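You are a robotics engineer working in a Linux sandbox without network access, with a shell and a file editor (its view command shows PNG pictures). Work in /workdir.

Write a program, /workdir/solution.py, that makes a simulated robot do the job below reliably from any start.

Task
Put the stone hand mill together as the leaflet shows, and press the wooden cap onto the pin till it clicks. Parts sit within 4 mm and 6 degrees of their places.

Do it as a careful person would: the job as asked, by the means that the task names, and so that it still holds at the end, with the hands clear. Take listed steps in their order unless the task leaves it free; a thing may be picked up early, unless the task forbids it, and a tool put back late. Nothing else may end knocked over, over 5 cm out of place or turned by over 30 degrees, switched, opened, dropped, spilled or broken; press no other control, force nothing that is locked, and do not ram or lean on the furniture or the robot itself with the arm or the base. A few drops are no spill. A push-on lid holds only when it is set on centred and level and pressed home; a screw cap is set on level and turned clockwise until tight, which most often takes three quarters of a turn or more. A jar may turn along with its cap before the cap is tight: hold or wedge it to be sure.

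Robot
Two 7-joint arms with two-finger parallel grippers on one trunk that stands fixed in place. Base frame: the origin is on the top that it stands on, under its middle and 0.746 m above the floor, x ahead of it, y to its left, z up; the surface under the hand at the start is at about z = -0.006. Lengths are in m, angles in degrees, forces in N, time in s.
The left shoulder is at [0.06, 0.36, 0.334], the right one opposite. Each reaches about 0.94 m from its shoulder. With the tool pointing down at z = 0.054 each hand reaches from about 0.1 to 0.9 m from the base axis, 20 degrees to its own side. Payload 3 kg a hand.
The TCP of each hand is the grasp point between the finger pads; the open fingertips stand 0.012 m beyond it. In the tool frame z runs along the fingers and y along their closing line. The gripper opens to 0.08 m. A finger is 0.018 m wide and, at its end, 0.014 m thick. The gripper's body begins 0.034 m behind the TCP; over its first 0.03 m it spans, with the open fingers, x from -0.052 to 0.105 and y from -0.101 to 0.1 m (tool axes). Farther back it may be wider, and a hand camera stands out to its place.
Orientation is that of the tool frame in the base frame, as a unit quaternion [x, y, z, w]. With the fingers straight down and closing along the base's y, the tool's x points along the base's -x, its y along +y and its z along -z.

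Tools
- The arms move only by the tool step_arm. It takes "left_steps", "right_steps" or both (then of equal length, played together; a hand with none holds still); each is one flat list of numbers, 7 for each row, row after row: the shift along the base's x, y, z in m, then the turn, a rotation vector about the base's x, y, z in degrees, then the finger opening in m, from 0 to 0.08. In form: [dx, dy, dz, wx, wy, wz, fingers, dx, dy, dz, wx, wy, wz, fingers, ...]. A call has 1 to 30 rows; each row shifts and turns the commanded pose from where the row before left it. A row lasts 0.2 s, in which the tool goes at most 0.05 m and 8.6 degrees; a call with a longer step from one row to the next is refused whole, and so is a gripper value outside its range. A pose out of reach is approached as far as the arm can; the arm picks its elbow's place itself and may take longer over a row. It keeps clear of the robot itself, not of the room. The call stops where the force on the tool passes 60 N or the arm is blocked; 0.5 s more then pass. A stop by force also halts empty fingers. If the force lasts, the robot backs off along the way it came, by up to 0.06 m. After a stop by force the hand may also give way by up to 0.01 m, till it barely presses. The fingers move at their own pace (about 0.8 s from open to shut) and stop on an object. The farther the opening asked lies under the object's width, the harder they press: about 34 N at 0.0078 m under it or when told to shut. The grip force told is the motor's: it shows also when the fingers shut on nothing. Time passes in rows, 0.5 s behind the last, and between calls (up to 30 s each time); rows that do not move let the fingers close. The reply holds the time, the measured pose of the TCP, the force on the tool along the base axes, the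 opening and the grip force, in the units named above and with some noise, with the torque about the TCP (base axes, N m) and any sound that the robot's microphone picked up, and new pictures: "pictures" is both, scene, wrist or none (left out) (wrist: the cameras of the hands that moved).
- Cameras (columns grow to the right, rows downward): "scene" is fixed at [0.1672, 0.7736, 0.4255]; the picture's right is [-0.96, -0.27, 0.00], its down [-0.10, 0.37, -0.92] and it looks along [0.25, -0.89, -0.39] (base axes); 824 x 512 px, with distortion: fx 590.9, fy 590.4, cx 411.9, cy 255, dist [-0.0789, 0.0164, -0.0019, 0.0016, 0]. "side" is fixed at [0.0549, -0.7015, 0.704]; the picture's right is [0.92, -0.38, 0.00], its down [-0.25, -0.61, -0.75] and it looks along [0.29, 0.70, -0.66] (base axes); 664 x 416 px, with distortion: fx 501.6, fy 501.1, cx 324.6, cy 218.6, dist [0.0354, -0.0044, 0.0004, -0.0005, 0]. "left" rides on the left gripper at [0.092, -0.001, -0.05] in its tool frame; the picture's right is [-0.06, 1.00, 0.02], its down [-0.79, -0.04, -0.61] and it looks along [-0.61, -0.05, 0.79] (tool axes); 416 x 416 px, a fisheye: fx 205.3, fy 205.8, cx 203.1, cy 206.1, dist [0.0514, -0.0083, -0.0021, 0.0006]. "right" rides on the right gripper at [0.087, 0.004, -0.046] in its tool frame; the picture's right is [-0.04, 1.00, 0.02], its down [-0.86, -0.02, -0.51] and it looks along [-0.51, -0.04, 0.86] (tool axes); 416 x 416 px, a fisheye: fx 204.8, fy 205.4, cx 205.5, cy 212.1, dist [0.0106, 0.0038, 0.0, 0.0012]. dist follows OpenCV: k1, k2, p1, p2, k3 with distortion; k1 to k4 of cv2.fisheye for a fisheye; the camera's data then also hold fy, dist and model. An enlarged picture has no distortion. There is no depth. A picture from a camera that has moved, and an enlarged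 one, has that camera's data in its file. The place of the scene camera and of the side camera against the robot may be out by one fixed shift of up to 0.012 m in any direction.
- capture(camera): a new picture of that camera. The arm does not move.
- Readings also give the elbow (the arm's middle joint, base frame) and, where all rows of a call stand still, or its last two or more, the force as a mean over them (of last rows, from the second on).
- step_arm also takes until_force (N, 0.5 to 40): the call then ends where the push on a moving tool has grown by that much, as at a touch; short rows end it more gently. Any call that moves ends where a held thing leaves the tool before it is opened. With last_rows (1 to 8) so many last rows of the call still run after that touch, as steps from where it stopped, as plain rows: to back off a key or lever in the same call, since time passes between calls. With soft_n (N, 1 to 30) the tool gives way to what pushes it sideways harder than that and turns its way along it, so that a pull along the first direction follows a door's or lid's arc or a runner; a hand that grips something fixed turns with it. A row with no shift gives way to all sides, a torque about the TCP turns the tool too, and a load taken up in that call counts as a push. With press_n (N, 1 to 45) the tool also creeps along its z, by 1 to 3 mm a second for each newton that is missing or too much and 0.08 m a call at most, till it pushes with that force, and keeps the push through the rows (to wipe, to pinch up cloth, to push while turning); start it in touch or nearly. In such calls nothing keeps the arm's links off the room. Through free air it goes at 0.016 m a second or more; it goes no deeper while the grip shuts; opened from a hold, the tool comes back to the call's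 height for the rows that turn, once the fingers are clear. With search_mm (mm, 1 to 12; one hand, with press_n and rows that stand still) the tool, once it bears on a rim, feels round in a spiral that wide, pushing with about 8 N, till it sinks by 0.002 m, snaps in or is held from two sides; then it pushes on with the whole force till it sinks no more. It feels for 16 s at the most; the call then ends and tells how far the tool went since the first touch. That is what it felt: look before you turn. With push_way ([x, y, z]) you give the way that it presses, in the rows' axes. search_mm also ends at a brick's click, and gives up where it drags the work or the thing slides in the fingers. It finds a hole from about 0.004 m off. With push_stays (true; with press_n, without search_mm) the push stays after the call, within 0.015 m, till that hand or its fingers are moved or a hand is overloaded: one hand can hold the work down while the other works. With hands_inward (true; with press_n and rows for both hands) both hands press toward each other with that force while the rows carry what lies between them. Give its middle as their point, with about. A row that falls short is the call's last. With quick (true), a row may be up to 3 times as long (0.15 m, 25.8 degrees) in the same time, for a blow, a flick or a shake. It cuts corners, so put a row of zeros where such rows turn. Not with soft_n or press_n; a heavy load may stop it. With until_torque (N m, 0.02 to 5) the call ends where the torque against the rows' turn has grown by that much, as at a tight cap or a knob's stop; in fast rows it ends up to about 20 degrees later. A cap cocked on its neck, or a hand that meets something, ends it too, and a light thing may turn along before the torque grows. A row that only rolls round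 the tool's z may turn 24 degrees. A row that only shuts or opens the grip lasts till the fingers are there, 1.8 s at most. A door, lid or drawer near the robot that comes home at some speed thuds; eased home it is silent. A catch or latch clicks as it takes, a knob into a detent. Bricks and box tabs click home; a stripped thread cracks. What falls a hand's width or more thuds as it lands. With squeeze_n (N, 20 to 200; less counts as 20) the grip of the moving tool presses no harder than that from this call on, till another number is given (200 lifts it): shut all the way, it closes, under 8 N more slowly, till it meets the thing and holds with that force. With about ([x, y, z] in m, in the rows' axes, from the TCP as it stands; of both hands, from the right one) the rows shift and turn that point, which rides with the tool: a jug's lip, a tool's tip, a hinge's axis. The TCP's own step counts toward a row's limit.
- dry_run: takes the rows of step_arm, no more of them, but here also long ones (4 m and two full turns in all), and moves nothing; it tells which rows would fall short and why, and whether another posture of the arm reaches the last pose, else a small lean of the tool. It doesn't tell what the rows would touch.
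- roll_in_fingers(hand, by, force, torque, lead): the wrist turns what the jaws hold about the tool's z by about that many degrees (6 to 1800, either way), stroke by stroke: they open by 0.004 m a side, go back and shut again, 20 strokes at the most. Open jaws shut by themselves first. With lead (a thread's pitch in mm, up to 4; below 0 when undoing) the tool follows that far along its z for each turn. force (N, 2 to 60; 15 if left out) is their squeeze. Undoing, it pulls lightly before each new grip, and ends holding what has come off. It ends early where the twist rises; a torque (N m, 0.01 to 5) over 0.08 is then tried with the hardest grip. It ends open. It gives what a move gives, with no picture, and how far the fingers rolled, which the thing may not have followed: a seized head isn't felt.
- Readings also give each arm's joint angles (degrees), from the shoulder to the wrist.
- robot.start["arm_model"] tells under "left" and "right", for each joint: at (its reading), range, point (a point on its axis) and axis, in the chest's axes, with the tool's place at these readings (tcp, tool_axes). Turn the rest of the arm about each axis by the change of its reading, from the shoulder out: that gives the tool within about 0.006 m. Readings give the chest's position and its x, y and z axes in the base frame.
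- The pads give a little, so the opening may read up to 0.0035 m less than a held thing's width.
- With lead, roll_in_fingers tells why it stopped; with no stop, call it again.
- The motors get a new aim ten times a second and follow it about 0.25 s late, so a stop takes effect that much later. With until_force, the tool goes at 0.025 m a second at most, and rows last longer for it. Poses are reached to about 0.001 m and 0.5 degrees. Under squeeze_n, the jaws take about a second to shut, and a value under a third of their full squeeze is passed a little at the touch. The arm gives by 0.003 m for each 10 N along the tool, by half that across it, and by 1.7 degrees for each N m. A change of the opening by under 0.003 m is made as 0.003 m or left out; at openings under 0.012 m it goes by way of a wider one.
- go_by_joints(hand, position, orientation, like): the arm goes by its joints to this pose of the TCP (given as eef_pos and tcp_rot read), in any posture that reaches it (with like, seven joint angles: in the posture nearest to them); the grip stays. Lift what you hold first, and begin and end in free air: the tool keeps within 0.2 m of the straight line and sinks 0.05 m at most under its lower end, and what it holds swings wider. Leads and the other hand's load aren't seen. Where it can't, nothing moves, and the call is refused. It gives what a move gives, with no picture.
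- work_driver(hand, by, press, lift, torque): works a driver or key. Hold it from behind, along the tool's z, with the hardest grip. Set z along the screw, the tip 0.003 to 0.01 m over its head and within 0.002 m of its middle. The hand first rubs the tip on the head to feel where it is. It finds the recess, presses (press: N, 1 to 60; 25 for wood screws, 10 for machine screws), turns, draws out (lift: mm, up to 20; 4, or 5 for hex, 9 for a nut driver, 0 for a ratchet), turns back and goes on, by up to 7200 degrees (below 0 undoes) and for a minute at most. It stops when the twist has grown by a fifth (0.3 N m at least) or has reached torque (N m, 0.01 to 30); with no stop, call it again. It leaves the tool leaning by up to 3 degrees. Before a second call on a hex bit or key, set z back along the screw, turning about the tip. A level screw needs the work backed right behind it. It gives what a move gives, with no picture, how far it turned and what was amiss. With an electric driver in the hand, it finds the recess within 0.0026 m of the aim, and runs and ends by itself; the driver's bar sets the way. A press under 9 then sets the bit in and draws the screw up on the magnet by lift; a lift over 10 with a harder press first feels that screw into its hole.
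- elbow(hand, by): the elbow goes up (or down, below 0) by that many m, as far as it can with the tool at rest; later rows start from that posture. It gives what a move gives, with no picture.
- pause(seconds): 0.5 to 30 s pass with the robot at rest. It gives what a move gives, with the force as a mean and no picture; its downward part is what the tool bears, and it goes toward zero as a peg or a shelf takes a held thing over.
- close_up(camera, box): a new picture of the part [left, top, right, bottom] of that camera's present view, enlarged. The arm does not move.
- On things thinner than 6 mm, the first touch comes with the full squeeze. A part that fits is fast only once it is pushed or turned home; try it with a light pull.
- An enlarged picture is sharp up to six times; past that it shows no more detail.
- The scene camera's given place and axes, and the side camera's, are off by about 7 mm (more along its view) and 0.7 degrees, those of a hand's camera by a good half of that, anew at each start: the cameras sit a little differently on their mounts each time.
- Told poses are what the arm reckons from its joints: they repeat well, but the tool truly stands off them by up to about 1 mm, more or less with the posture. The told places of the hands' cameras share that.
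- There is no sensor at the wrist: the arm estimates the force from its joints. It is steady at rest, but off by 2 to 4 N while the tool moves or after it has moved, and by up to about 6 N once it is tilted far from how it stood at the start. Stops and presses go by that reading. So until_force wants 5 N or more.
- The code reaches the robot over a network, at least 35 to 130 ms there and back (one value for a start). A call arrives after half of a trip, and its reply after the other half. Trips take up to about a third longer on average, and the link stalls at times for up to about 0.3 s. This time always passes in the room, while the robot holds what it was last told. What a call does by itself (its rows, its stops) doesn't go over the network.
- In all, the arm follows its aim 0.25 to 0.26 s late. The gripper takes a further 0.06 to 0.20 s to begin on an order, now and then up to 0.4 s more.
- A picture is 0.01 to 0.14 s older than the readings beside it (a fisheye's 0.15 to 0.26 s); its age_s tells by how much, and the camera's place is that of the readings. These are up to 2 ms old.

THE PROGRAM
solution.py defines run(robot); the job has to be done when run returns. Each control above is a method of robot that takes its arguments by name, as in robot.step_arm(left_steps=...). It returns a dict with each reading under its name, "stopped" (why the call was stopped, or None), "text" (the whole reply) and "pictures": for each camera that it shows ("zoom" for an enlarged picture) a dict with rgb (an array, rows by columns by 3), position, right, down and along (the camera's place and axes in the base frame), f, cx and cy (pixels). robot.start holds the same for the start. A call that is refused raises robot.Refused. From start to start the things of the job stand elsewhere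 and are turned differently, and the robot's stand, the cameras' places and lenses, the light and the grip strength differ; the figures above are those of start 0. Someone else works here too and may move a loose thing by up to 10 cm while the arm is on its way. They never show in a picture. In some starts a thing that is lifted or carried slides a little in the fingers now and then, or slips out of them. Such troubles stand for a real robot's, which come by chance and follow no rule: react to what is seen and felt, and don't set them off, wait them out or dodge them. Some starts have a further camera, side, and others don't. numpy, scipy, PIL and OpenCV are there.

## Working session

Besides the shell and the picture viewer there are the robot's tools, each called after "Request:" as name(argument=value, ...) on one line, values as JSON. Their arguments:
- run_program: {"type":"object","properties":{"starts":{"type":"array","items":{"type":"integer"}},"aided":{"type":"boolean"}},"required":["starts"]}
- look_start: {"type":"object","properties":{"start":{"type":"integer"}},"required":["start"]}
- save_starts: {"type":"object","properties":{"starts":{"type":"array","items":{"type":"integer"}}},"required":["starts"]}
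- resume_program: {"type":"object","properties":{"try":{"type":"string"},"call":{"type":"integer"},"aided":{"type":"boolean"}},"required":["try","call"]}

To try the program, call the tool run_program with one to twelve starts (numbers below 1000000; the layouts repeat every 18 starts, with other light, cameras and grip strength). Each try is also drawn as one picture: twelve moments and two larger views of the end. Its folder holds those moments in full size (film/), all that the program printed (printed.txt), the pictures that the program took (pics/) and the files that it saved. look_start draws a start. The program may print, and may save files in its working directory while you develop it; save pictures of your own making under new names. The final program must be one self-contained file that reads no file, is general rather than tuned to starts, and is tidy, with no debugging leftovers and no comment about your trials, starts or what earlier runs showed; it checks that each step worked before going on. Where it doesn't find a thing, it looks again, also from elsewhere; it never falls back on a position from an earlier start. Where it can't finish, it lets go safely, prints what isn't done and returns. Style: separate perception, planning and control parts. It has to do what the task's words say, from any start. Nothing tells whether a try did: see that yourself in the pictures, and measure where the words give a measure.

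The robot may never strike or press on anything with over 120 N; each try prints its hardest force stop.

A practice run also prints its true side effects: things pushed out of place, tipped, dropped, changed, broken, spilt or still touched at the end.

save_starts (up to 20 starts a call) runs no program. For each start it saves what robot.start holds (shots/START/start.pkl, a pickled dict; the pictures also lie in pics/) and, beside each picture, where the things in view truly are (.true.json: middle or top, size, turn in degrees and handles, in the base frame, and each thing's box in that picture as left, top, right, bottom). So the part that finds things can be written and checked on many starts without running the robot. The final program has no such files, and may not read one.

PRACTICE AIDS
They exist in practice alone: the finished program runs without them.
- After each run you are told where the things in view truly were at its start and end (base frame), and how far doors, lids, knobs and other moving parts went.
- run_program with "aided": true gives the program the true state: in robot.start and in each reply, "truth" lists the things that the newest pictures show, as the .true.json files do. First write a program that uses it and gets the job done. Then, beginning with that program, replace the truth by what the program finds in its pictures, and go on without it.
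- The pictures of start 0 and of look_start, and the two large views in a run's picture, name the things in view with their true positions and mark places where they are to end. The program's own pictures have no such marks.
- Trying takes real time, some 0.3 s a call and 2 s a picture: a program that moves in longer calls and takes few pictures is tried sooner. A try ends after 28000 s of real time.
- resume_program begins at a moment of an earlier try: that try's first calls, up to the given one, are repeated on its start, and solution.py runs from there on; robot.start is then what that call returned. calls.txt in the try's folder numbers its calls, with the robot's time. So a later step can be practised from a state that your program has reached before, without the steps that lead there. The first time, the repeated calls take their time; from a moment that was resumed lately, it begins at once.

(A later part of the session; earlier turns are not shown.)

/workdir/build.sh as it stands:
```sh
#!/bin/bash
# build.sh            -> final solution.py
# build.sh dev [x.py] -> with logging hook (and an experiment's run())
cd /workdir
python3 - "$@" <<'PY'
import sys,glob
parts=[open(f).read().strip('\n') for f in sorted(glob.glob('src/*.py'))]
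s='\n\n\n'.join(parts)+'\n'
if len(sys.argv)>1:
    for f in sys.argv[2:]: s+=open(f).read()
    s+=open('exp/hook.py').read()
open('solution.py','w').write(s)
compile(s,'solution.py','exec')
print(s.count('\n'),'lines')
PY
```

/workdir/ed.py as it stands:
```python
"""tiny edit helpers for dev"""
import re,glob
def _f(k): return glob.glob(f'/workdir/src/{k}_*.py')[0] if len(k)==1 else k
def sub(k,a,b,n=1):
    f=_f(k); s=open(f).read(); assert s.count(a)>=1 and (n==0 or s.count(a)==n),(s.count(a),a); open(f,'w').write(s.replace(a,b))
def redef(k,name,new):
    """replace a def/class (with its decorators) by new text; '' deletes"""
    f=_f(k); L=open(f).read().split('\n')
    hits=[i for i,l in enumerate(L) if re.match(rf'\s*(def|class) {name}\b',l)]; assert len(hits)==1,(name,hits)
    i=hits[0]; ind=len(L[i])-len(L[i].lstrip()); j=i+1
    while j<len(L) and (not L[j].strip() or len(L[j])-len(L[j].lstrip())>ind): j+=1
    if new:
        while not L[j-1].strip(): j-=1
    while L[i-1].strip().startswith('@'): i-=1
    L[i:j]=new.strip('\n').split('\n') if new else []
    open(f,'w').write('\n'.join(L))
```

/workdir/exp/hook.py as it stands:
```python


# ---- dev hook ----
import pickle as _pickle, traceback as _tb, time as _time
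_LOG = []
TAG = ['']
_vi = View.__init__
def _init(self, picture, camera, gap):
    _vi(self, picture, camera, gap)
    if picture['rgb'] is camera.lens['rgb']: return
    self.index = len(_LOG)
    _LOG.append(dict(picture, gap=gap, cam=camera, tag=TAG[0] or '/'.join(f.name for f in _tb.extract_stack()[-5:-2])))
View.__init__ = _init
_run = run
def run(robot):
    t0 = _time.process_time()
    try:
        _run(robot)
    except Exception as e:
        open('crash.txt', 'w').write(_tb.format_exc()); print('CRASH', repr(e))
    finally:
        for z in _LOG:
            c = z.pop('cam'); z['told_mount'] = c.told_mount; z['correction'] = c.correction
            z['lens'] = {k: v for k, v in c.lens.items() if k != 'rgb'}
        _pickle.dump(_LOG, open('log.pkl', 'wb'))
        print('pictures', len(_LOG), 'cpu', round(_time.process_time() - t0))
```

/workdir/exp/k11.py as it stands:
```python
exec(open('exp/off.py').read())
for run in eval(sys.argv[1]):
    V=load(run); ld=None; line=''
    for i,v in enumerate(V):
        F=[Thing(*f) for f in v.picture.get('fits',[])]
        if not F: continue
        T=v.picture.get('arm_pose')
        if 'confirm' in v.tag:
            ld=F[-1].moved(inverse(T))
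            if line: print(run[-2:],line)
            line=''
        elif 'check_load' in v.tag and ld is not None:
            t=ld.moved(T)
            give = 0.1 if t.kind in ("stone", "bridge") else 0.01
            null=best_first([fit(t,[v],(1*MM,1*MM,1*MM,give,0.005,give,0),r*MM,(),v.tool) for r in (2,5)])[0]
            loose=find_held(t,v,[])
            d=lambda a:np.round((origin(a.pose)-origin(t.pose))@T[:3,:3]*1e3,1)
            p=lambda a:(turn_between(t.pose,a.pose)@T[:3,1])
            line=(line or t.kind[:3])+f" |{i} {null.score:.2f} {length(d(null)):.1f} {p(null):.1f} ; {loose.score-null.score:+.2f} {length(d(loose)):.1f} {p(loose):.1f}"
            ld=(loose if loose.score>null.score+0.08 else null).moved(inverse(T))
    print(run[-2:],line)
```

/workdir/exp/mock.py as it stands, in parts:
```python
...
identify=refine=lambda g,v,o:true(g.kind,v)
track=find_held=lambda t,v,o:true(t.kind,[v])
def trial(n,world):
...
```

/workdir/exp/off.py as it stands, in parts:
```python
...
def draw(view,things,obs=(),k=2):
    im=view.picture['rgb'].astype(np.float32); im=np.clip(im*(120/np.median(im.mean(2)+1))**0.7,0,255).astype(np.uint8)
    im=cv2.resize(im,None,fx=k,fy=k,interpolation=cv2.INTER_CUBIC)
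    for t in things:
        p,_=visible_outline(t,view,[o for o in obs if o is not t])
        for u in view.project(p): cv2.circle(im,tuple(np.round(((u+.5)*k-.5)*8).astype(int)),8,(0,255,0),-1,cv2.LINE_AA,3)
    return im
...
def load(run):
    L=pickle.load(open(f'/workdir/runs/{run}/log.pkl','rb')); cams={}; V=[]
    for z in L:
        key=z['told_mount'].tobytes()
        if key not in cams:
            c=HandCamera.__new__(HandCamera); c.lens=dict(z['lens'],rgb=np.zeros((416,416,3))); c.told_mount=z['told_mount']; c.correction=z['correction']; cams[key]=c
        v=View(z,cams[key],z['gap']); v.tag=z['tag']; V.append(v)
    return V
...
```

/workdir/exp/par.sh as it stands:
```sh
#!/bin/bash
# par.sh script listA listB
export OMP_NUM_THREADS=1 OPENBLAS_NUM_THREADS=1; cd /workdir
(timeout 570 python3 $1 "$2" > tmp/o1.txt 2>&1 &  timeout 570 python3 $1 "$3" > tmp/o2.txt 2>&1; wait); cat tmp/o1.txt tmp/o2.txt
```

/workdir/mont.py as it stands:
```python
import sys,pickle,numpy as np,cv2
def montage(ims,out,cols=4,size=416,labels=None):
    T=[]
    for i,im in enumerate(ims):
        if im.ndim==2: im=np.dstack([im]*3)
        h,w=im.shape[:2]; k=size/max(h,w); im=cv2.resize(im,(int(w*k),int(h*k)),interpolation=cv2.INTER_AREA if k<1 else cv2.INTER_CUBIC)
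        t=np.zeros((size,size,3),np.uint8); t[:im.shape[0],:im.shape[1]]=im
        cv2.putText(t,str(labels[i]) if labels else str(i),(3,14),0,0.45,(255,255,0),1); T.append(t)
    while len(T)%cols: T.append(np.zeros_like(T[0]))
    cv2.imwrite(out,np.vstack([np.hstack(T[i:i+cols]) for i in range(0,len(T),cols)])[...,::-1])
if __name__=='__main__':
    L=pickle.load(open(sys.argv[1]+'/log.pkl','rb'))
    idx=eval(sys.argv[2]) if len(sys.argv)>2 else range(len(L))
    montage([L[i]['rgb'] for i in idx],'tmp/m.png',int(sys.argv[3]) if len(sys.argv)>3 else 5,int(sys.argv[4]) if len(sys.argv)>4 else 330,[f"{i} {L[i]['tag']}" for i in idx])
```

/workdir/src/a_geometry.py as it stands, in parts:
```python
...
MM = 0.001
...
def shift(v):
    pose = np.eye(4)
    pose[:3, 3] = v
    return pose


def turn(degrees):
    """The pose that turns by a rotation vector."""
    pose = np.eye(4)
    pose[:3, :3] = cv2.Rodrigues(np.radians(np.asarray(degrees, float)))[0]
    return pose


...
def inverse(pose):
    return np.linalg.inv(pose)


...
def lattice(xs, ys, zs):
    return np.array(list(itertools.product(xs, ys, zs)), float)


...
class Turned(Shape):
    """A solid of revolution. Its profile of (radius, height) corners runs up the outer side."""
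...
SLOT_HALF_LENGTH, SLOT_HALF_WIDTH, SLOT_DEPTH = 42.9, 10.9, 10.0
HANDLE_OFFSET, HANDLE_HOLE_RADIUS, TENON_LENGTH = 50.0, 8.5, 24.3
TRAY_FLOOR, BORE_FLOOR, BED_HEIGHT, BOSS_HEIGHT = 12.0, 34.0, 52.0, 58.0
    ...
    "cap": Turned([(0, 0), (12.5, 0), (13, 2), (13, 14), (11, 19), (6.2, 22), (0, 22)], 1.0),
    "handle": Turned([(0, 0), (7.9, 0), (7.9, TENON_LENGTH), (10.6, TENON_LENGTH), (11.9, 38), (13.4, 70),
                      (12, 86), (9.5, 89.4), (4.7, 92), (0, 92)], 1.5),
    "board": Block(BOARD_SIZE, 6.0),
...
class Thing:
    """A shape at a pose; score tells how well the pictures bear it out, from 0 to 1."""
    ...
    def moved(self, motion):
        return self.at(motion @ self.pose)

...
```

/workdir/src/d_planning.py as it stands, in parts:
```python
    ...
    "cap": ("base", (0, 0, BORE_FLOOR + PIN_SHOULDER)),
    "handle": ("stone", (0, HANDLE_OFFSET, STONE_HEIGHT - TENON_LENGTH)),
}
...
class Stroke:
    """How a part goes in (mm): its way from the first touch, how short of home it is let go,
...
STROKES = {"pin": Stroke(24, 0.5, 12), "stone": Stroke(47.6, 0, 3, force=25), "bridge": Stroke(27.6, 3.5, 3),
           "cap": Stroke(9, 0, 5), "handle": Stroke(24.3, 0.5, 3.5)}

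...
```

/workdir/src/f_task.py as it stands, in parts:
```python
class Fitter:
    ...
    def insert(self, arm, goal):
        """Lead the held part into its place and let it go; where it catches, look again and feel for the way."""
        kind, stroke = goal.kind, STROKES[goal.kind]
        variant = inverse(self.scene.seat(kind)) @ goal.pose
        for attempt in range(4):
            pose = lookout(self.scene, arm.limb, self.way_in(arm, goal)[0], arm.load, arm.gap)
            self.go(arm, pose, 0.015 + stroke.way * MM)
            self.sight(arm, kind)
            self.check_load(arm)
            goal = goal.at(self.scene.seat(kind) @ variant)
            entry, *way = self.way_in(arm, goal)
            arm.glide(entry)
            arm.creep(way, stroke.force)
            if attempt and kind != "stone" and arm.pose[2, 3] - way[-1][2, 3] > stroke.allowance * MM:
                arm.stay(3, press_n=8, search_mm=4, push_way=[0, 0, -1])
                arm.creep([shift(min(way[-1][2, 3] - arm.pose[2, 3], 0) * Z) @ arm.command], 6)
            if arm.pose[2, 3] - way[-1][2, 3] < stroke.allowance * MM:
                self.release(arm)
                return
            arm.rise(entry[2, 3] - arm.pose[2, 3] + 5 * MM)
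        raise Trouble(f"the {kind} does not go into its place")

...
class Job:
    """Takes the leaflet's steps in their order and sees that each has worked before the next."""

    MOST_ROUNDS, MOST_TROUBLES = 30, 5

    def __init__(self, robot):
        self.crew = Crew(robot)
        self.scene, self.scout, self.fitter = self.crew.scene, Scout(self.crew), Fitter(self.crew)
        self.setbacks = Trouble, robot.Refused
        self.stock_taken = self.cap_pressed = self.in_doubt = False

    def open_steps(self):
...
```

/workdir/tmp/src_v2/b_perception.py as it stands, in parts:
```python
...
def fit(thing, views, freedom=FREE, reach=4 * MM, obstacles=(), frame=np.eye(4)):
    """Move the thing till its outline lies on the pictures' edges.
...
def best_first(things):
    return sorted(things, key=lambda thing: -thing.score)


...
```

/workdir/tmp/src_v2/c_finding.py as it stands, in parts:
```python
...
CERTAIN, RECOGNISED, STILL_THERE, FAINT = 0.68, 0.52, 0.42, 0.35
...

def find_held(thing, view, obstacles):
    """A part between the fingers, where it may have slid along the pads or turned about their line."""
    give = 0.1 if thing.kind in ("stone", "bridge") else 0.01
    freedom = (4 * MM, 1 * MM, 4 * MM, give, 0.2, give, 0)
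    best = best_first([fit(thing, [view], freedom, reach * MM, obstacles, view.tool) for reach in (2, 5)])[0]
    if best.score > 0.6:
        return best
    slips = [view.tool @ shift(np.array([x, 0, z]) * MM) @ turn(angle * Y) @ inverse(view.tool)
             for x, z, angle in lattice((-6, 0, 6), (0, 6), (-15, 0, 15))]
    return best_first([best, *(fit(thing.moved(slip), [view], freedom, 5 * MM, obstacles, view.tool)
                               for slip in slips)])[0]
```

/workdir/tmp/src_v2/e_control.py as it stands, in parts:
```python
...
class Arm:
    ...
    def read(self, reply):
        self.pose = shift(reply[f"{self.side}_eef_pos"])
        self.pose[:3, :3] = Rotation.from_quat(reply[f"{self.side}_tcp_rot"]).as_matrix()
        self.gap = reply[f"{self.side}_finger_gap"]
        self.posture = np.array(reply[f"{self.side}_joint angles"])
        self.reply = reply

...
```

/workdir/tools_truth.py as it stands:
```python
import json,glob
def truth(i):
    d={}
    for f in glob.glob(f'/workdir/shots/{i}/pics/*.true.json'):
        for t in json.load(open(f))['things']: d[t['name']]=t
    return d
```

```bash
cd /workdir && cat > /tmp/p.py <<'EOF'
exec(open('ed.py').read())
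sub('a','HANDLE_OFFSET, HANDLE_HOLE_RADIUS, TENON_LENGTH = 50.0, 8.5, 24.3','HANDLE_OFFSET, HANDLE_HOLE_RADIUS, HANDLE_HOLE_DEPTH = 50.0, 8.5, 22.0')
sub('a','''Turned([(0, 0), (7.9, 0), (7.9, TENON_LENGTH), (10.6, TENON_LENGTH), (11.9, 38), (13.4, 70),
                      (12, 86), (9.5, 89.4), (4.7, 92), (0, 92)], 1.5),''','''Turned([(0, 0), (6.8, 0), (8, 1.5), (8, 24), (10.5, 24), (11.5, 30), (13.5, 70),
                      (12.2, 85), (9.4, 89.3), (4.7, 92), (0, 92)], 1.5),''')
sub('d','STONE_HEIGHT - TENON_LENGTH','STONE_HEIGHT - HANDLE_HOLE_DEPTH')
sub('d','"handle": Stroke(24.3, 0.5, 3.5)','"handle": Stroke(HANDLE_HOLE_DEPTH, 0.5, 10)')
EOF
python3 /tmp/p.py; grep -n TENON src/*; python3 exp/k13.py; exp/par.sh exp/k11.py "['027_start%d'%i for i in (24,27,28,30,31,35)]" "['022_start%d'%i for i in (21,22,23,25)]" | sort -k2,2 -s | cut -c1-230 | grep -E "^.. han"
```

```text
[0.83 0.7  0.8  0.75 0.54 0.89 0.9  0.81 0.86 0.74 0.77 0.86 0.8 ] 0.7883849818989195
standing 0-8:+0.06 8-16:-0.10 16-24:+0.01 24-28:+0.05 28-32:-0.01 32-36:-0.01 36-40:-0.00 40-46:-0.02 46-52:-0.00 52-58:+0.00 58-64:-0.02 64-70:-0.05 70-76:-0.07 76-82:-0.04 82-86:-0.02 86-89:+0.13 89-90:-0.00
lying -0-0:-0.10 0-8:-0.01 8-16:+0.02 16-24:+0.04 24-28:+0.00 28-32:-0.01 32-36:-0.01 36-40:-0.00 40-46:+0.01 46-52:+0.01 52-58:+0.01 58-64:+0.00 64-70:-0.00 70-76:-0.01 76-82:+0.01 82-86:-0.03 86-89:+0.26 89-90:-0.09 90-92:+0.00 92-93:-0.08
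24 han |118 0.83 0.5 0.1 ; +0.01 0.5 0.8 |120 0.79 0.2 0.0 ; +0.02 0.5 0.9
27 han |98 0.75 1.0 -0.0 ; +0.03 1.3 -0.2 |100 0.76 0.2 -0.0 ; +0.00 0.2 0.0
28 han |88 0.82 0.8 0.0 ; +0.00 0.9 0.2 |89 0.78 0.2 -0.1 ; +0.05 0.3 -1.2
28 han |95 0.82 0.7 -0.0 ; +0.02 0.4 -0.6 |97 0.50 1.0 -0.0 ; +0.18 2.6 1.4 |99 0.70 0.5 -0.0 ; -0.00 0.6 0.1 |101 0.61 0.5 0.0 ; +0.09 1.8 -2.2 |103 0.59 1.3 -0.0 ; +0.06 2.4 0.7 |104 0.43 2.1 -0.0 ; +0.18 3.7 -2.0
28 han |115 0.72 0.2 0.0 ; +0.03 0.8 1.5 |117 0.72 0.5 0.0 ; +0.06 0.5 1.6
30 han |104 0.67 1.2 -0.0 ; +0.03 1.6 -0.7 |105 0.84 0.5 -0.0 ; +0.01 0.6 0.1
30 han |111 0.83 0.6 -0.0 ; +0.01 1.0 -0.3 |113 0.83 0.6 -0.0 ; +0.01 0.4 -0.2 |115 0.78 0.8 -0.0 ; +0.05 1.9 -1.2
31 han |97 0.80 0.5 0.1 ; +0.02 0.4 1.0 |99 0.76 0.7 0.0 ; +0.00 0.8 0.2
35 han |111 0.61 0.6 0.0 ; +0.01 0.9 0.5 |113 0.61 0.4 0.0 ; +0.03 0.4 0.7 |115 0.61 0.4 0.0 ; +0.03 1.1 1.5
21 han |85 0.80 0.3 0.0 ; +0.01 0.4 0.4 |87 0.83 0.3 0.0 ; +0.01 0.2 0.5
22 han |79 0.83 0.4 -0.0 ; -0.00 0.6 -0.3 |81 0.84 0.4 -0.1 ; +0.01 0.5 -0.4
23 han |131 0.86 0.4 0.0 ; -0.00 0.4 -0.0 |133 0.78 0.4 0.0 ; +0.02 0.6 0.4
25 han |110 0.81 0.5 0.0 ; +0.01 0.7 0.7 |112 0.62 0.4 0.0 ; +0.02 0.7 1.6
```

```bash
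cd /workdir && cat > /tmp/p.py <<'EOF'
exec(open('ed.py').read())
sub('a','(12.2, 85), (9.4, 89.3)','(12, 86), (9.4, 89.3)')
redef('c','find_held','''def find_held(thing, view, obstacles):
    """A part between the fingers, where it may have slid along the pads or turned about their line.

    One view hardly tells such a turn from a slide, so a large slip is believed only where it fits clearly better."""
    def best_fit(starts, reaches, slide, swivel):
        give = 0.1 if thing.kind in ("stone", "bridge") else 0.01
        freedom = (slide, 1 * MM, slide, give, swivel, give, 0)
        return best_first(fit(start, [view], freedom, reach * MM, obstacles, view.tool)
                          for start in starts for reach in reaches)[0]

    firm, slipped = best_fit([thing], (2, 5), 1 * MM, 0.005), best_fit([thing], (2, 5), 4 * MM, 0.2)
    if max(firm.score, slipped.score) < CERTAIN:
        starts = [thing.moved(view.tool @ shift(np.array([x, 0, z]) * MM) @ turn(angle * Y) @ inverse(view.tool))
                  for x, z, angle in lattice((-6, 0, 6), (0, 6), (-15, 0, 15))]
        slipped = best_first([slipped, best_fit(starts, (5,), 4 * MM, 0.2)])[0]
    return slipped if slipped.score > firm.score + 0.08 else firm
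''')
sub('f','''        for attempt in range(4):''','''        for _ in range(4):''')
sub('f','''            if attempt and kind != "stone" and''','''            if kind != "stone" and''')
sub('f','MOST_ROUNDS, MOST_TROUBLES = 30, 5','MOST_ROUNDS, MOST_TROUBLES = 45, 12')
EOF
python3 /tmp/p.py; awk 'length>120{print FILENAME":"FNR": "length}' src/*.py; exp/par.sh exp/mock.py "range(9)" "[*range(9,18),24]" | cut -c1-260
```

```text
src/d_planning.py:111: 122
src/d_planning.py:119: 121
src/d_planning.py:455: 130
src/e_control.py:169: 129
src/f_task.py:250: 122
0 pL(12:1.0) sR(12:0.4) bR(25:0.8,1.0) cR(0:1.0) hL(12:1.0) | The mill is assembled. | [] 99p 274c 8s
1 pL(12:1.0) sR(12:0.4) bR(25:0.7,1.0) cL(25:1.0) hL(12:1.0) | The mill is assembled. | [] 99p 274c 14s
2 pL(12:1.0) sR(0:0.4) bL(25:0.7,1.0) cL(0:1.0) hL(12:1.0) | The mill is assembled. | ['r edge@raise_hands', 'r edge@find_base/park'] 99p 278c 8s
3 pL(12:1.0) sR(12:0.5) bL bL(40:1.0,1.0) cR(0:1.0) hR(12:1.0) | The mill is assembled. | [] 105p 309c 13s
4 pR(12:1.0) sR(12:0.4) bR(25:0.8,1.0) cL(12:1.0) hL(12:1.0) | The mill is assembled. | [] 99p 274c 14s
5 pL(12:1.0) sR(12:0.4) bR bR bL bR(25:0.7,1.0) cL(0:1.0) hR(12:1.0) | The mill is assembled. | ['r edge@raise_hands', 'r edge@find_base'] 119p 377c 39s
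6 pL(12:1.0) sR(12:0.5) bR bL(40:1.0,1.0) cL(12:1.0) hR(12:1.0) | The mill is assembled. | [] 106p 302c 17s
7 pL(12:1.0) sR(12:0.4) bL bR bL(40:0.9,1.0) cL(0:1.0) hL(12:1.0) | The mill is assembled. | ['r edge@raise_hands', 'r edge@find_base/park'] 113p 342c 23s
8 pR(12:1.0) sR(12:0.4) bR(25:0.6,1.0) cL(12:1.0) hL(12:1.0) | The mill is assembled. | [] 99p 273c 11s
9 pL(12:1.0) sR(12:0.4) bL bL(40:0.9,1.0) cR(0:1.0) hR(12:1.0) | The mill is assembled. | [] 106p 307c 13s
10 pR(12:1.0) sL(12:0.4) bR(40:0.8,1.0) cR(12:1.0) hL hR(0:1.0) | The mill is assembled. | [] 106p 313c 11s
11 pR(12:1.0) sR(12:0.4) bR(25:0.9,1.0) cL(12:1.0) hR(12:1.0) | The mill is assembled. | [] 99p 271c 12s
12 pR(12:1.0) sR(12:0.4) bR(40:0.9,1.0) cR(0:1.0) hR(0:1.0) | The mill is assembled. | [] 99p 268c 7s
13 pL(12:1.0) sR(12:0.4) bL(40:0.9,1.0) cL(0:1.0) hL(12:1.0) | The mill is assembled. | [] 99p 275c 10s
14 pL(12:1.0) sR(12:0.4) bL(25:0.9,1.0) cL(0:1.0) hR(12:1.0) | The mill is assembled. | [] 99p 279c 8s
15 pL(12:1.0) sR(12:0.4) bL(40:0.9,1.0) cL(0:1.0) hL(12:1.0) | The mill is assembled. | [] 99p 274c 9s
16 pR(12:1.0) sR(12:0.4) bL(40:0.9,1.0) cR(0:1.0) hL(12:1.0) | The mill is assembled. | [] 99p 272c 8s
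17 pR(12:1.0) sL(12:0.4) bR bL(25:0.8,1.0) cR(12:1.0) hL(0:1.0) | The mill is assembled. | [] 105p 322c 18s
24 pL(12:1.0) sR(12:0.5) bR bR bR bL(40:1.0,1.0) cL(12:1.0) hR(12:1.0) | The mill is assembled. | [] 120p 366c 46s
```

```bash
cd /workdir && ./build.sh dev exp/trace.py && rm -rf tmp/src_v3 && cp -r src tmp/src_v3
```

```text
2106 lines
```

Request:
run_program(starts=[54,55,56,62,65,68,69,70])

```text
start 54: the program ran to its end; ended at 1822 s after 1229 calls; force stops 0; side effects: none; picture: runs/029_start54/film.png
truly, at the start (base frame, m): stone mill base middle [0.261, -0.005, 0.023], turned -85.0 degrees; steel pivot pin middle [0.331, -0.197, 0.036], turned 139.0 degrees; upper millstone middle [0.307, 0.229, 0.019], turned 143.0 degrees; wooden bridge middle [0.407, -0.369, 0.003], turned -65.0 degrees; wooden mill handle middle [0.267, -0.362, 0.039], turned 145.0 degrees; wooden pin cap middle [0.423, -0.252, 0.005], turned -35.0 degrees; hand mill leaflet middle [0.569, -0.028, 0.127], turned -86.0 degrees; square beech board middle [0.271, 0.211, -0.001], turned -92.0 degrees; beech socket board middle [0.289, -0.243, 0.006], turned -87.0 degrees
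truly, at the end (base frame, m): stone mill base middle [0.263, -0.005, 0.023], turned -85.0 degrees; steel pivot pin middle [0.263, -0.005, 0.06], turned 132.0 degrees; upper millstone middle [0.262, -0.005, 0.06], turned 59.0 degrees; wooden bridge middle [0.263, -0.005, 0.074], turned 59.0 degrees; wooden mill handle middle [0.22, 0.02, 0.098], turned 94.0 degrees; wooden pin cap middle [0.263, -0.005, 0.095], turned 2.0 degrees
Trouble: the handle is not to be found.
Trouble: the handle is not to be found.
Trouble: the handle is not to be found.
The mill is assembled.
pictures 326 cpu 405

start 55: the program ran to its end; ended at 756 s after 497 calls; force stops 0; side effects: none; picture: runs/029_start55/film.png
truly, at the start (base frame, m): stone mill base middle [0.354, 0.097, 0.028], turned -105.0 degrees; steel pivot pin middle [0.352, -0.1, 0.042], turned -15.0 degrees; upper millstone middle [0.339, 0.367, 0.025], turned -6.0 degrees; wooden bridge middle [0.426, -0.206, 0.014], turned -144.0 degrees; wooden mill handle middle [0.25, -0.26, 0.045], turned -156.0 degrees; wooden pin cap middle [0.191, -0.253, 0.01], turned -56.0 degrees; hand mill leaflet middle [0.584, 0.128, 0.132], turned -91.0 degrees; beech socket board middle [0.306, -0.143, 0.011], turned -92.0 degrees; square beech board middle [0.328, 0.329, 0.005], turned -87.0 degrees
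truly, at the end (base frame, m): stone mill base middle [0.354, 0.097, 0.028], turned -105.0 degrees; steel pivot pin middle [0.354, 0.097, 0.066], turned 2.0 degrees; upper millstone middle [0.354, 0.097, 0.066], turned 45.0 degrees; wooden bridge middle [0.354, 0.096, 0.08], turned -134.0 degrees; wooden mill handle middle [0.32, 0.132, 0.105], turned -81.0 degrees; wooden pin cap middle [0.354, 0.097, 0.1], turned 13.0 degrees
Trouble: the handle is no longer where it was.
The mill is assembled.
pictures 125 cpu 158

start 56: the program ran to its end; ended at 620 s after 402 calls; force stops 0; side effects: none; picture: runs/029_start56/film.png
truly, at the start (base frame, m): stone mill base middle [0.313, 0.055, 0.024], turned -93.0 degrees; steel pivot pin middle [0.342, -0.153, 0.038], turned 14.0 degrees; upper millstone middle [0.347, 0.384, 0.018], turned 26.0 degrees; wooden bridge middle [0.218, -0.122, 0.013], turned -3.0 degrees; wooden mill handle middle [0.295, -0.314, 0.042], turned 152.0 degrees; wooden pin cap middle [0.18, -0.175, 0.004], turned -154.0 degrees; hand mill leaflet middle [0.558, 0.044, 0.125], turned -97.0 degrees; square beech board middle [0.334, 0.328, -0.003], turned -87.0 degrees; beech socket board middle [0.304, -0.178, 0.005], turned -85.0 degrees
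truly, at the end (base frame, m): stone mill base middle [0.313, 0.056, 0.024], turned -93.0 degrees; steel pivot pin middle [0.313, 0.055, 0.064], turned 34.0 degrees; upper millstone middle [0.314, 0.056, 0.064], turned 60.0 degrees; wooden bridge middle [0.313, 0.055, 0.08], turned -120.0 degrees; wooden mill handle middle [0.267, 0.083, 0.106], turned 159.0 degrees; wooden pin cap middle [0.313, 0.055, 0.103], turned 113.0 degrees
The mill is assembled.
pictures 97 cpu 121

start 62: the program ran to its end; ended at 651 s after 402 calls; force stops 0; side effects: none; picture: runs/029_start62/film.png
truly, at the start (base frame, m): stone mill base middle [0.355, -0.033, 0.023], turned -94.0 degrees; steel pivot pin middle [0.404, -0.229, 0.038], turned 27.0 degrees; upper millstone middle [0.3, 0.205, 0.018], turned 104.0 degrees; wooden bridge middle [0.326, -0.417, 0.001], turned 170.0 degrees; wooden mill handle middle [0.278, -0.252, 0.052], turned 58.0 degrees; wooden pin cap middle [0.235, -0.361, 0.004], turned 167.0 degrees; beech socket board middle [0.362, -0.283, 0.005], turned -83.0 degrees; hand mill leaflet middle [0.616, 0.004, 0.124], turned -84.0 degrees; square beech board middle [0.275, 0.187, -0.003], turned -86.0 degrees
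truly, at the end (base frame, m): stone mill base middle [0.355, -0.033, 0.023], turned -94.0 degrees; steel pivot pin middle [0.372, -0.174, -0.001], turned -93.0 degrees; upper millstone middle [0.3, 0.205, 0.018], turned 104.0 degrees; wooden bridge middle [0.326, -0.417, 0.001], turned 170.0 degrees; wooden mill handle middle [0.279, -0.252, 0.052], turned 58.0 degrees; wooden pin cap middle [0.235, -0.361, 0.004], turned 167.0 degrees
Trouble: the pin slipped out of the fingers.
Trouble: there is no way to take hold of the pin.
Trouble: there is no way to take hold of the pin.
Trouble: there is no way to take hold of the pin.
Trouble: there is no way to take hold of the pin.
Trouble: there is no way to take hold of the pin.
Trouble: there is no way to take hold of the pin.
Trouble: there is no way to take hold of the pin.
Trouble: there is no way to take hold of the pin.
Trouble: there is no way to take hold of the pin.
Trouble: there is no way to take hold of the pin.
Trouble: there is no way to take hold of the pin.
Not done: the pin is not home.
Not done: the stone is not home.
Not done: the bridge is not home.
Not done: the cap is not home.
Not done: the handle is not home.
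pictures 116 cpu 179

start 65: the program ran to its end; ended at 640 s after 393 calls; force stops 0; side effects: none; picture: runs/029_start65/film.png
truly, at the start (base frame, m): stone mill base middle [0.294, 0.01, 0.023], turned -90.0 degrees; steel pivot pin middle [0.416, -0.241, 0.037], turned -62.0 degrees; upper millstone middle [0.301, 0.272, 0.019], turned -49.0 degrees; wooden bridge middle [0.421, -0.406, 0.009], turned -87.0 degrees; wooden mill handle middle [0.356, -0.317, 0.051], turned 125.0 degrees; wooden pin cap middle [0.199, -0.291, 0.005], turned 81.0 degrees; beech socket board middle [0.356, -0.268, 0.006], turned -111.0 degrees; hand mill leaflet middle [0.604, -0.012, 0.126], turned -90.0 degrees
truly, at the end (base frame, m): stone mill base middle [0.294, 0.01, 0.023], turned -90.0 degrees; steel pivot pin middle [0.294, 0.01, 0.062], turned -3.0 degrees; upper millstone middle [0.294, 0.01, 0.062], turned -120.0 degrees; wooden bridge middle [0.294, 0.01, 0.077], turned 61.0 degrees; wooden mill handle middle [0.338, -0.015, 0.102], turned 157.0 degrees; wooden pin cap middle [0.294, 0.01, 0.098], turned 34.0 degrees
The mill is assembled.
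pictures 97 cpu 131

start 68: the program ran to its end; ended at 588 s after 392 calls; force stops 0; side effects: none; picture: runs/029_start68/film.png
truly, at the start (base frame, m): stone mill base middle [0.284, 0.018, 0.02], turned -97.0 degrees; steel pivot pin middle [0.301, -0.178, 0.034], turned -122.0 degrees; upper millstone middle [0.253, 0.27, 0.016], turned -62.0 degrees; wooden bridge middle [0.164, -0.209, 0.006], turned 36.0 degrees; wooden mill handle middle [0.42, -0.173, 0.037], turned -137.0 degrees; wooden pin cap middle [0.34, -0.21, 0.013], turned -100.0 degrees; hand mill leaflet middle [0.564, 0.022, 0.125], turned -89.0 degrees; beech socket board middle [0.288, -0.221, 0.004], turned -85.0 degrees
truly, at the end (base frame, m): stone mill base middle [0.284, 0.018, 0.02], turned -97.0 degrees; steel pivot pin middle [0.399, -0.047, -0.001], turned 11.0 degrees; upper millstone middle [0.253, 0.27, 0.016], turned -62.0 degrees; wooden bridge middle [0.164, -0.209, 0.006], turned 36.0 degrees; wooden mill handle middle [0.42, -0.173, 0.037], turned -137.0 degrees; wooden pin cap middle [0.34, -0.21, 0.013], turned -100.0 degrees
Trouble: the pin cannot be made out in the fingers.
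Trouble: the pin slipped out of the fingers.
Trouble: there is no way to take hold of the pin.
Trouble: there is no way to take hold of the pin.
Trouble: there is no way to take hold of the pin.
Trouble: there is no way to take hold of the pin.
Trouble: there is no way to take hold of the pin.
Trouble: there is no way to take hold of the pin.
Trouble: there is no way to take hold of the pin.
Trouble: there is no way to take hold of the pin.
Trouble: there is no way to take hold of the pin.
Trouble: there is no way to take hold of the pin.
Not done: the pin is not home.
Not done: the stone is not home.
Not done: the bridge is not home.
Not done: the cap is not home.
Not done: the handle is not home.
pictures 110 cpu 161

start 69: the program ran to its end; ended at 643 s after 425 calls; force stops 0; side effects: none; picture: runs/029_start69/film.png
truly, at the start (base frame, m): stone mill base middle [0.318, 0.037, 0.019], turned -92.0 degrees; steel pivot pin middle [0.336, -0.158, 0.032], turned -104.0 degrees; upper millstone middle [0.305, 0.274, 0.016], turned 29.0 degrees; wooden bridge middle [0.22, -0.158, 0.01], turned -71.0 degrees; wooden mill handle middle [0.247, -0.316, 0.035], turned -165.0 degrees; wooden pin cap middle [0.295, -0.125, 0.012], turned -145.0 degrees; hand mill leaflet middle [0.585, -0.014, 0.125], turned -84.0 degrees; square beech board middle [0.329, 0.248, -0.003], turned -82.0 degrees; beech socket board middle [0.308, -0.184, 0.004], turned -74.0 degrees
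truly, at the end (base frame, m): stone mill base middle [0.318, 0.037, 0.019], turned -92.0 degrees; steel pivot pin middle [0.318, 0.037, 0.055], turned -79.0 degrees; upper millstone middle [0.319, 0.037, 0.055], turned 46.0 degrees; wooden bridge middle [0.317, 0.037, 0.068], turned -135.0 degrees; wooden mill handle middle [0.286, 0.07, 0.091], turned 92.0 degrees; wooden pin cap middle [0.317, 0.037, 0.088], turned -140.0 degrees
The mill is assembled.
pictures 106 cpu 144

start 70: the program ran to its end; ended at 623 s after 393 calls; force stops 0; side effects: none; picture: runs/029_start70/film.png
truly, at the start (base frame, m): stone mill base middle [0.324, 0.065, 0.023], turned -85.0 degrees; steel pivot pin middle [0.368, -0.123, 0.037], turned 159.0 degrees; upper millstone middle [0.315, 0.29, 0.019], turned 138.0 degrees; wooden bridge middle [0.235, -0.188, 0.011], turned 127.0 degrees; wooden mill handle middle [0.333, -0.296, 0.05], turned -118.0 degrees; wooden pin cap middle [0.409, -0.083, 0.005], turned -179.0 degrees; hand mill leaflet middle [0.586, 0.076, 0.127], turned -87.0 degrees; beech socket board middle [0.362, -0.209, 0.006], turned -48.0 degrees
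truly, at the end (base frame, m): stone mill base middle [0.324, 0.064, 0.023], turned -85.0 degrees; steel pivot pin middle [0.324, 0.065, 0.061], turned -175.0 degrees; upper millstone middle [0.324, 0.064, 0.061], turned 61.0 degrees; wooden bridge middle [0.324, 0.065, 0.075], turned 61.0 degrees; wooden mill handle middle [0.281, 0.089, 0.1], turned -101.0 degrees; wooden pin cap middle [0.324, 0.065, 0.096], turned 164.0 degrees
The mill is assembled.
pictures 97 cpu 125
```

```bash
cd /workdir && for s in 62 68; do grep -n -m1 "choose" runs/029_start$s/trace.txt; grep -A200 -m1 "choose" runs/029_start$s/trace.txt | grep -vE " J |ask \[ *-?0\.. +-?0\..? +-?[0-9]{3}" | awk '/no way to take/{c++} c<1' | cut -c1-190; done
```

```text
87:[248s c147 p40]   choose Plan(right cost 0.0 grip 0.0 lean 0>0 final -> pin([354.3 -32.7  63.9] y15 t0.0 q0.80)) 0.2s
[248s c147 p40]   choose Plan(right cost 0.0 grip 0.0 lean 0>0 final -> pin([354.3 -32.7  63.9] y15 t0.0 q0.80)) 0.2s
[248s c147 p40] > pick right pin([ 404.  -228.4   37.8] y-0 t0.1 q0.80)
[256s c148 p40]     r  ask [0. 0. 0.] err [ 0.2 -0.2 -0.2] z 583.8 F [-1.6  0.4 -1.3] gap 23.1  
[264s c153 p40]     r  ask [ -0.1   0.1 -32. ] err [ 0.3  0.1 -0.4] z 96.6 F [-0.5  1.2  1.7] gap 23.1  
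[264s c155 p41]   track pin([ 403.7 -228.5   37.8] y-1 t0.1 q0.83) 0.2s
[267s c156 p41]     r  ask [-0.3 -0.1  0.1] err [ 0.5  0.2 -0.2] z 96.8 F [-0.7  1.6  1. ] gap 23.1  
[273s c157 p41]     r {'until_force': 8} ask [ -0.2  -0.1 -43.9] err [ 0.2 -0.1 -0.7] z 52.3 F [-0.8 -1.2 -0.3] gap 23.1  
[273s c159 p42]   track pin([ 403.8 -228.5   37.8] y-1 t0.1 q0.61) 0.2s
[276s c160 p42]     r  ask [0. 0. 0.] err [ 0.1  0.  -0.4] z 52.3 F [-1.8 -1.4 -0.5] gap 10.7  
[277s c161 p42]     r  ask [0. 0. 8.] err [ 0.1 -0.1 -0.7] z 59.9 F [-0.5  0.9  0. ] gap 10.7  
[279s c162 p42]     r  ask [ 0.  0. 22.] err [-0.5  0.  -0.5] z 81.8 F [-1.7  0.8 -2.4] gap 10.7  
[279s c164 p43]   find_held pin([ 403.2 -228.6   67.4] y-1 t0.2 q0.73) 0.3s
[279s c164 p43] > insert right pin([354.3 -32.7  63.4] y15 t0.0 q0.80)
[279s c165 p43] !! the pin slipped out of the fingers
[282s c165 p43]     r  ask [-0.8 -0.2 84.5] err [ 0.  -0.3 -4.9] z 161.7 F [-2.2  1.2 -1.2] gap 0.0  stopped in row 6 (right hand): the held thing left the tool
[282s c165 p43] > locate pin
[282s c165 p43] > look_over right
[282s c165 p43] > survey right
[284s c166 p43]     r  ask [0. 0. 0.] err [0.1 0.1 0.3] z 162.0 F [-1.4  1.3 -1.4] gap 80.1  
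[302s c186 p49]   candidates board([ 360.  -283.5   -2.8] y9 t0.0 q0.57) 4.3s
[302s c186 p49]   find_board rack([ 361.3 -283.4   -2.8] y-82 t0.0 q0.53) 5.1s
[302s c186 p49] > search pin
[302s c186 p49]   candidates pin([ 372.  -175.5   -0.7] y0 t90.0 q0.46) pin([ 402.  -175.5   -0.7] y-170 t90.0 q0.40) pin([351.   46.5  55. ] y170 t90.0 q0.39) pin([ 321.  -394.5   -0.7] y-1
[330s c195 p52]   identify pin([ 372.  -173.5   -0.5] y-148 t90.2 q0.73) 2.6s
[330s c195 p52] > review
[344s c205 p55]   refine base([354.2 -32.6  22.9] y-0 t0.0 q0.71) 1.4s
[344s c205 p55] > advance pin
86:[234s c147 p40]   choose Plan(left cost 0.1 grip 0.0 lean 0>0 final -> pin([284.3  17.5  58. ] y15 t0.0 q0.79)) 0.3s
[234s c147 p40]   choose Plan(left cost 0.1 grip 0.0 lean 0>0 final -> pin([284.3  17.5  58. ] y15 t0.0 q0.79)) 0.3s
[234s c147 p40] > pick left pin([ 300.8 -178.5   34. ] y0 t0.3 q0.79)
[244s c148 p40]     l  ask [0. 0. 0.] err [-0.1 -0.1 -0.5] z 583.3 F [-0.3  2.  -1.4] gap 22.3  
[254s c153 p40]     l  ask [ -0.   -0.1 -38.5] err [ 0.2  0.3 -0.4] z 90.0 F [-0.8  1.2 -0.1] gap 22.3  
[254s c156 p41]   track pin([ 300.8 -178.9   34. ] y6 t0.3 q0.89) 0.2s
[257s c157 p41]     l  ask [-0.  -0.6  0.1] err [-0.3 -0.2 -0.4] z 90.0 F [-0.7  1.9  0.3] gap 22.3  
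[263s c158 p41]     l {'until_force': 8} ask [  0.1   0.1 -42.3] err [ 0.   0.1 -0.9] z 47.1 F [-0.3  1.6  0.5] gap 22.3  
[263s c160 p42]   track pin([ 301.3 -179.    34. ] y9 t0.3 q0.81) 0.2s
[266s c161 p42]     l  ask [0. 0. 0.] err [ 0.   0.1 -0.5] z 47.2 F [-0.3  1.7  0.6] gap 9.7  
[267s c162 p42]     l  ask [0. 0. 8.] err [-0.1  0.1 -0.4] z 55.1 F [-0.1  1.9 -1. ] gap 9.7  
[269s c163 p42]     l  ask [ 0.  0. 22.] err [-0.5  0.4 -0.8] z 76.6 F [ 0.1  1.3 -0.2] gap 6.1  
[269s c165 p43]   find_held pin([ 301.1 -179.7   63.9] y9 t0.2 q0.23) 1.0s
[269s c165 p43] !! the pin cannot be made out in the fingers
[269s c165 p43] > put_away left
[273s c166 p43]     l  ask [ 0.4  0.4 85.2] err [-0.1 -0.5 -0.2] z 162.1 F [-0.2  1.7 -0.7] gap 6.1  
[273s c167 p43] !! the pin slipped out of the fingers
[274s c167 p43] > locate pin
[274s c167 p43] > look_over right
[274s c167 p43] > survey right
[298s c194 p49]   candidates board([ 288.  -221.9   -3.3] y6 t0.0 q0.66) 3.9s
[298s c194 p49]   find_board rack([ 287.5 -221.3   -3.3] y-85 t0.0 q0.55) 4.6s
[298s c194 p49] > search pin
[298s c194 p49]   candidates pin([399.  -47.9  -1.3] y100 t90.0 q0.47) pin([159.  285.2  -1.3] y90 t90.0 q0.40) pin([465.  150.1   8.5] y-80 t90.0 q0.38) pin([ 231.  -131.9   -1.3] y-170 t90
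[326s c205 p52]   identify pin([398.5 -46.7  -1.1] y-71 t90.2 q0.75) 2.0s
[326s c205 p52] > review
[338s c215 p55]   refine base([284.5  17.5  20.3] y0 t0.0 q0.71) 1.4s
[338s c215 p55] > advance pin
```

```bash
cd /workdir && grep -E "handle" runs/029_start54/trace.txt | cut -c1-250 | head -30
```

```text
[63s c53 p13] > search handle
[63s c53 p13]   candidates handle([ 270.  -362.6   38.9] y0 t0.0 q0.57) handle([ 405.  -362.6    6.2] y120 t86.0 q0.47) handle([339.  -14.6  57.1] y-90 t86.0 q0.41) handle([285.  198.4  16. ] y-10 t86.0 q0.41) 8.2s
[87s c63 p16]   identify handle([ 266.  -362.3   39.7] y0 t1.1 q0.48) 1.5s
[101s c73 p19]   identify handle([ 404.3 -365.1    4.9] y-77 t89.5 q0.29) 1.4s
[116s c84 p22]   identify handle([339.   -7.9  47.6] y-90 t111.6 q0.29) 2.3s
[135s c97 p25]   identify handle([286.6 197.5  22. ] y-10 t93.3 q0.16) 1.9s
[515s c338 p91] > search handle
[515s c338 p91]   candidates handle([258.   -5.5  89.9] y0 t0.0 q0.46) handle([ 336.  -218.6   16. ] y-80 t86.0 q0.41) handle([ 360.  -170.6   16. ] y-90 t86.0 q0.41) handle([264.    9.4  57.1] y80 t86.0 q0.40) 8.0s
[541s c350 p94]   identify handle([258.5  -4.7  94.6] y1 t3.7 q0.26) 2.4s
[562s c364 p97]   identify handle([ 335.4 -222.2   25.1] y85 t92.3 q0.13) 3.1s
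[575s c373 p100]   identify handle([ 360.2 -188.7   15.4] y-93 t91.4 q0.19) 2.6s
[587s c382 p103]   identify handle([264.5  10.4  61.4] y-101 t93.8 q0.18) 2.5s
[610s c401 p109] > search handle
[610s c401 p109]   candidates handle([ 270.  -362.6   38.9] y0 t0.0 q0.50) handle([276.  -29.5  86.5] y-100 t86.0 q0.39) handle([336.   21.4  16. ] y-70 t86.0 q0.39) handle([198.  -59.5  39.5] y-60 t86.0 q0.39) 7.2s
[633s c410 p112]   identify handle([ 267.  -361.7   39.7] y-0 t1.2 q0.47) 1.8s
[648s c422 p115]   identify handle([275.7 -31.   86.3] y66 t90.2 q0.21) 2.3s
[660s c431 p118]   identify handle([334.9  25.5  14.4] y-70 t84.0 q0.24) 2.2s
[672s c440 p121]   identify handle([199.2 -57.6  40.3] y-60 t86.8 q0.23) 2.4s
[1071s c716 p182] > locate handle
[1096s c735 p188] > search handle
[1096s c735 p188]   candidates handle([ 270.  -362.6   38.9] y0 t0.0 q0.54) handle([339.   18.5  16. ] y-80 t86.0 q0.41) handle([333.  -41.5  16. ] y-120 t86.0 q0.40) handle([ 150.  -311.5    6.2] y-90 t86.0 q0.38) 7.2s
[1118s c744 p191]   identify handle([ 266.9 -361.7   39.8] y-1 t0.7 q0.50) 1.8s
[1134s c755 p194]   identify handle([339.7  19.6  15.6] y-80 t83.1 q0.29) 2.3s
[1146s c764 p197]   identify handle([333.4 -40.    7.9] y-118 t77.0 q0.01) 2.2s
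[1160s c774 p200]   identify handle([ 148.4 -312.5    5.2] y88 t94.1 q0.24) 2.0s
[1184s c796 p206] > search handle
[1184s c796 p206]   candidates handle([219.   18.4  89.9] y0 t0.0 q0.41) handle([186.   18.4  39.5] y90 t86.0 q0.41) handle([ 336.  -218.6   16. ] y-80 t86.0 q0.39) handle([342.   -2.6  16. ] y-90 t86.0 q0.39) 7.8s
[1210s c806 p209]   identify handle([218.1  21.  100.9] y0 t6.9 q0.20) 2.2s
[1223s c816 p212]   identify handle([184.5   1.   32.8] y89 t99.7 q0.25) 2.3s
[1242s c829 p215]   identify handle([ 335.3 -212.9   20.9] y97 t97.9 q0.16) 2.6s
```

```bash
cd /workdir && cat > exp/k12.py <<'EOF'
exec(open('exp/off.py').read())
ims=[];lab=[]
for run,idx in eval(sys.argv[1]):
  V=load(run)
  for i in idx:
    v=V[i]; ims.append(draw(v,[Thing(*f) for f in v.picture.get('fits',[])[-1:]])); lab.append(f'{run[-2:]}:{i}')
montage(ims,'tmp/m.png',int(sys.argv[2]),int(sys.argv[3]),lab)
EOF
python3 exp/k12.py "[('029_start54',(14,15,16)),('029_start68',(43,45,51)),('029_start62',(45,51))]" 4 400
cat runs/0{21,22,27,29}_*/trace.txt | grep -oE "identify [a-z]+.* q[-0-9.]+" | sed -E 's/identify ([a-z]+).* q/\1 /' | sort | awk '{a[$1]=a[$1]" "substr($2,3)} END{for(k in a) print k":"a[k]}'
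```

```text
cap: 28 29 34 62 66 75 77 79 80 80 82 83 83 84 84 84 85 85 85 85 85 86 86 87 87 88 91
stone: 13 13 14 15 15 16 16 17 18 18 18 19 20 21 22 62 65 66 67 68 68 69 71 71 71 71 72 73 73 73 74 75 75 75 76 76 76 79 79
pin: 00 06 08 09 13 14 15 16 16 17 17 18 18 18 18 18 19 19 20 21 21 21 23 23 23 26 28 59 59 64 65 65 66 69 69 71 71 72 73 73 73 74 74 74 75 75 76 77 78 79 79 79 79 80 80 82 83 83 84 86 86 86 87 87 87 87 87 87 87 89 89
bridge: 16 16 20 37 41 59 73 73 75 76 76 77 78 79 79 80 80 80 80 82 82 82 83 83 83 83 84 84 84 84 84 84 85 85 86 86 86 88 88 88 89 89 90 90 90 91 91
handle: 01 01 08 09 12 13 13 13 14 15 15 15 16 16 18 19 20 21 22 22 23 23 24 24 25 25 25 25 25 25 26 26 27 29 29 29 30 36 47 47 48 48 50 53 64 69 70 71 71 74 76 78 78 78 80 81 81 82 82 83 84 84 85 85 85 86 87 87 87
```

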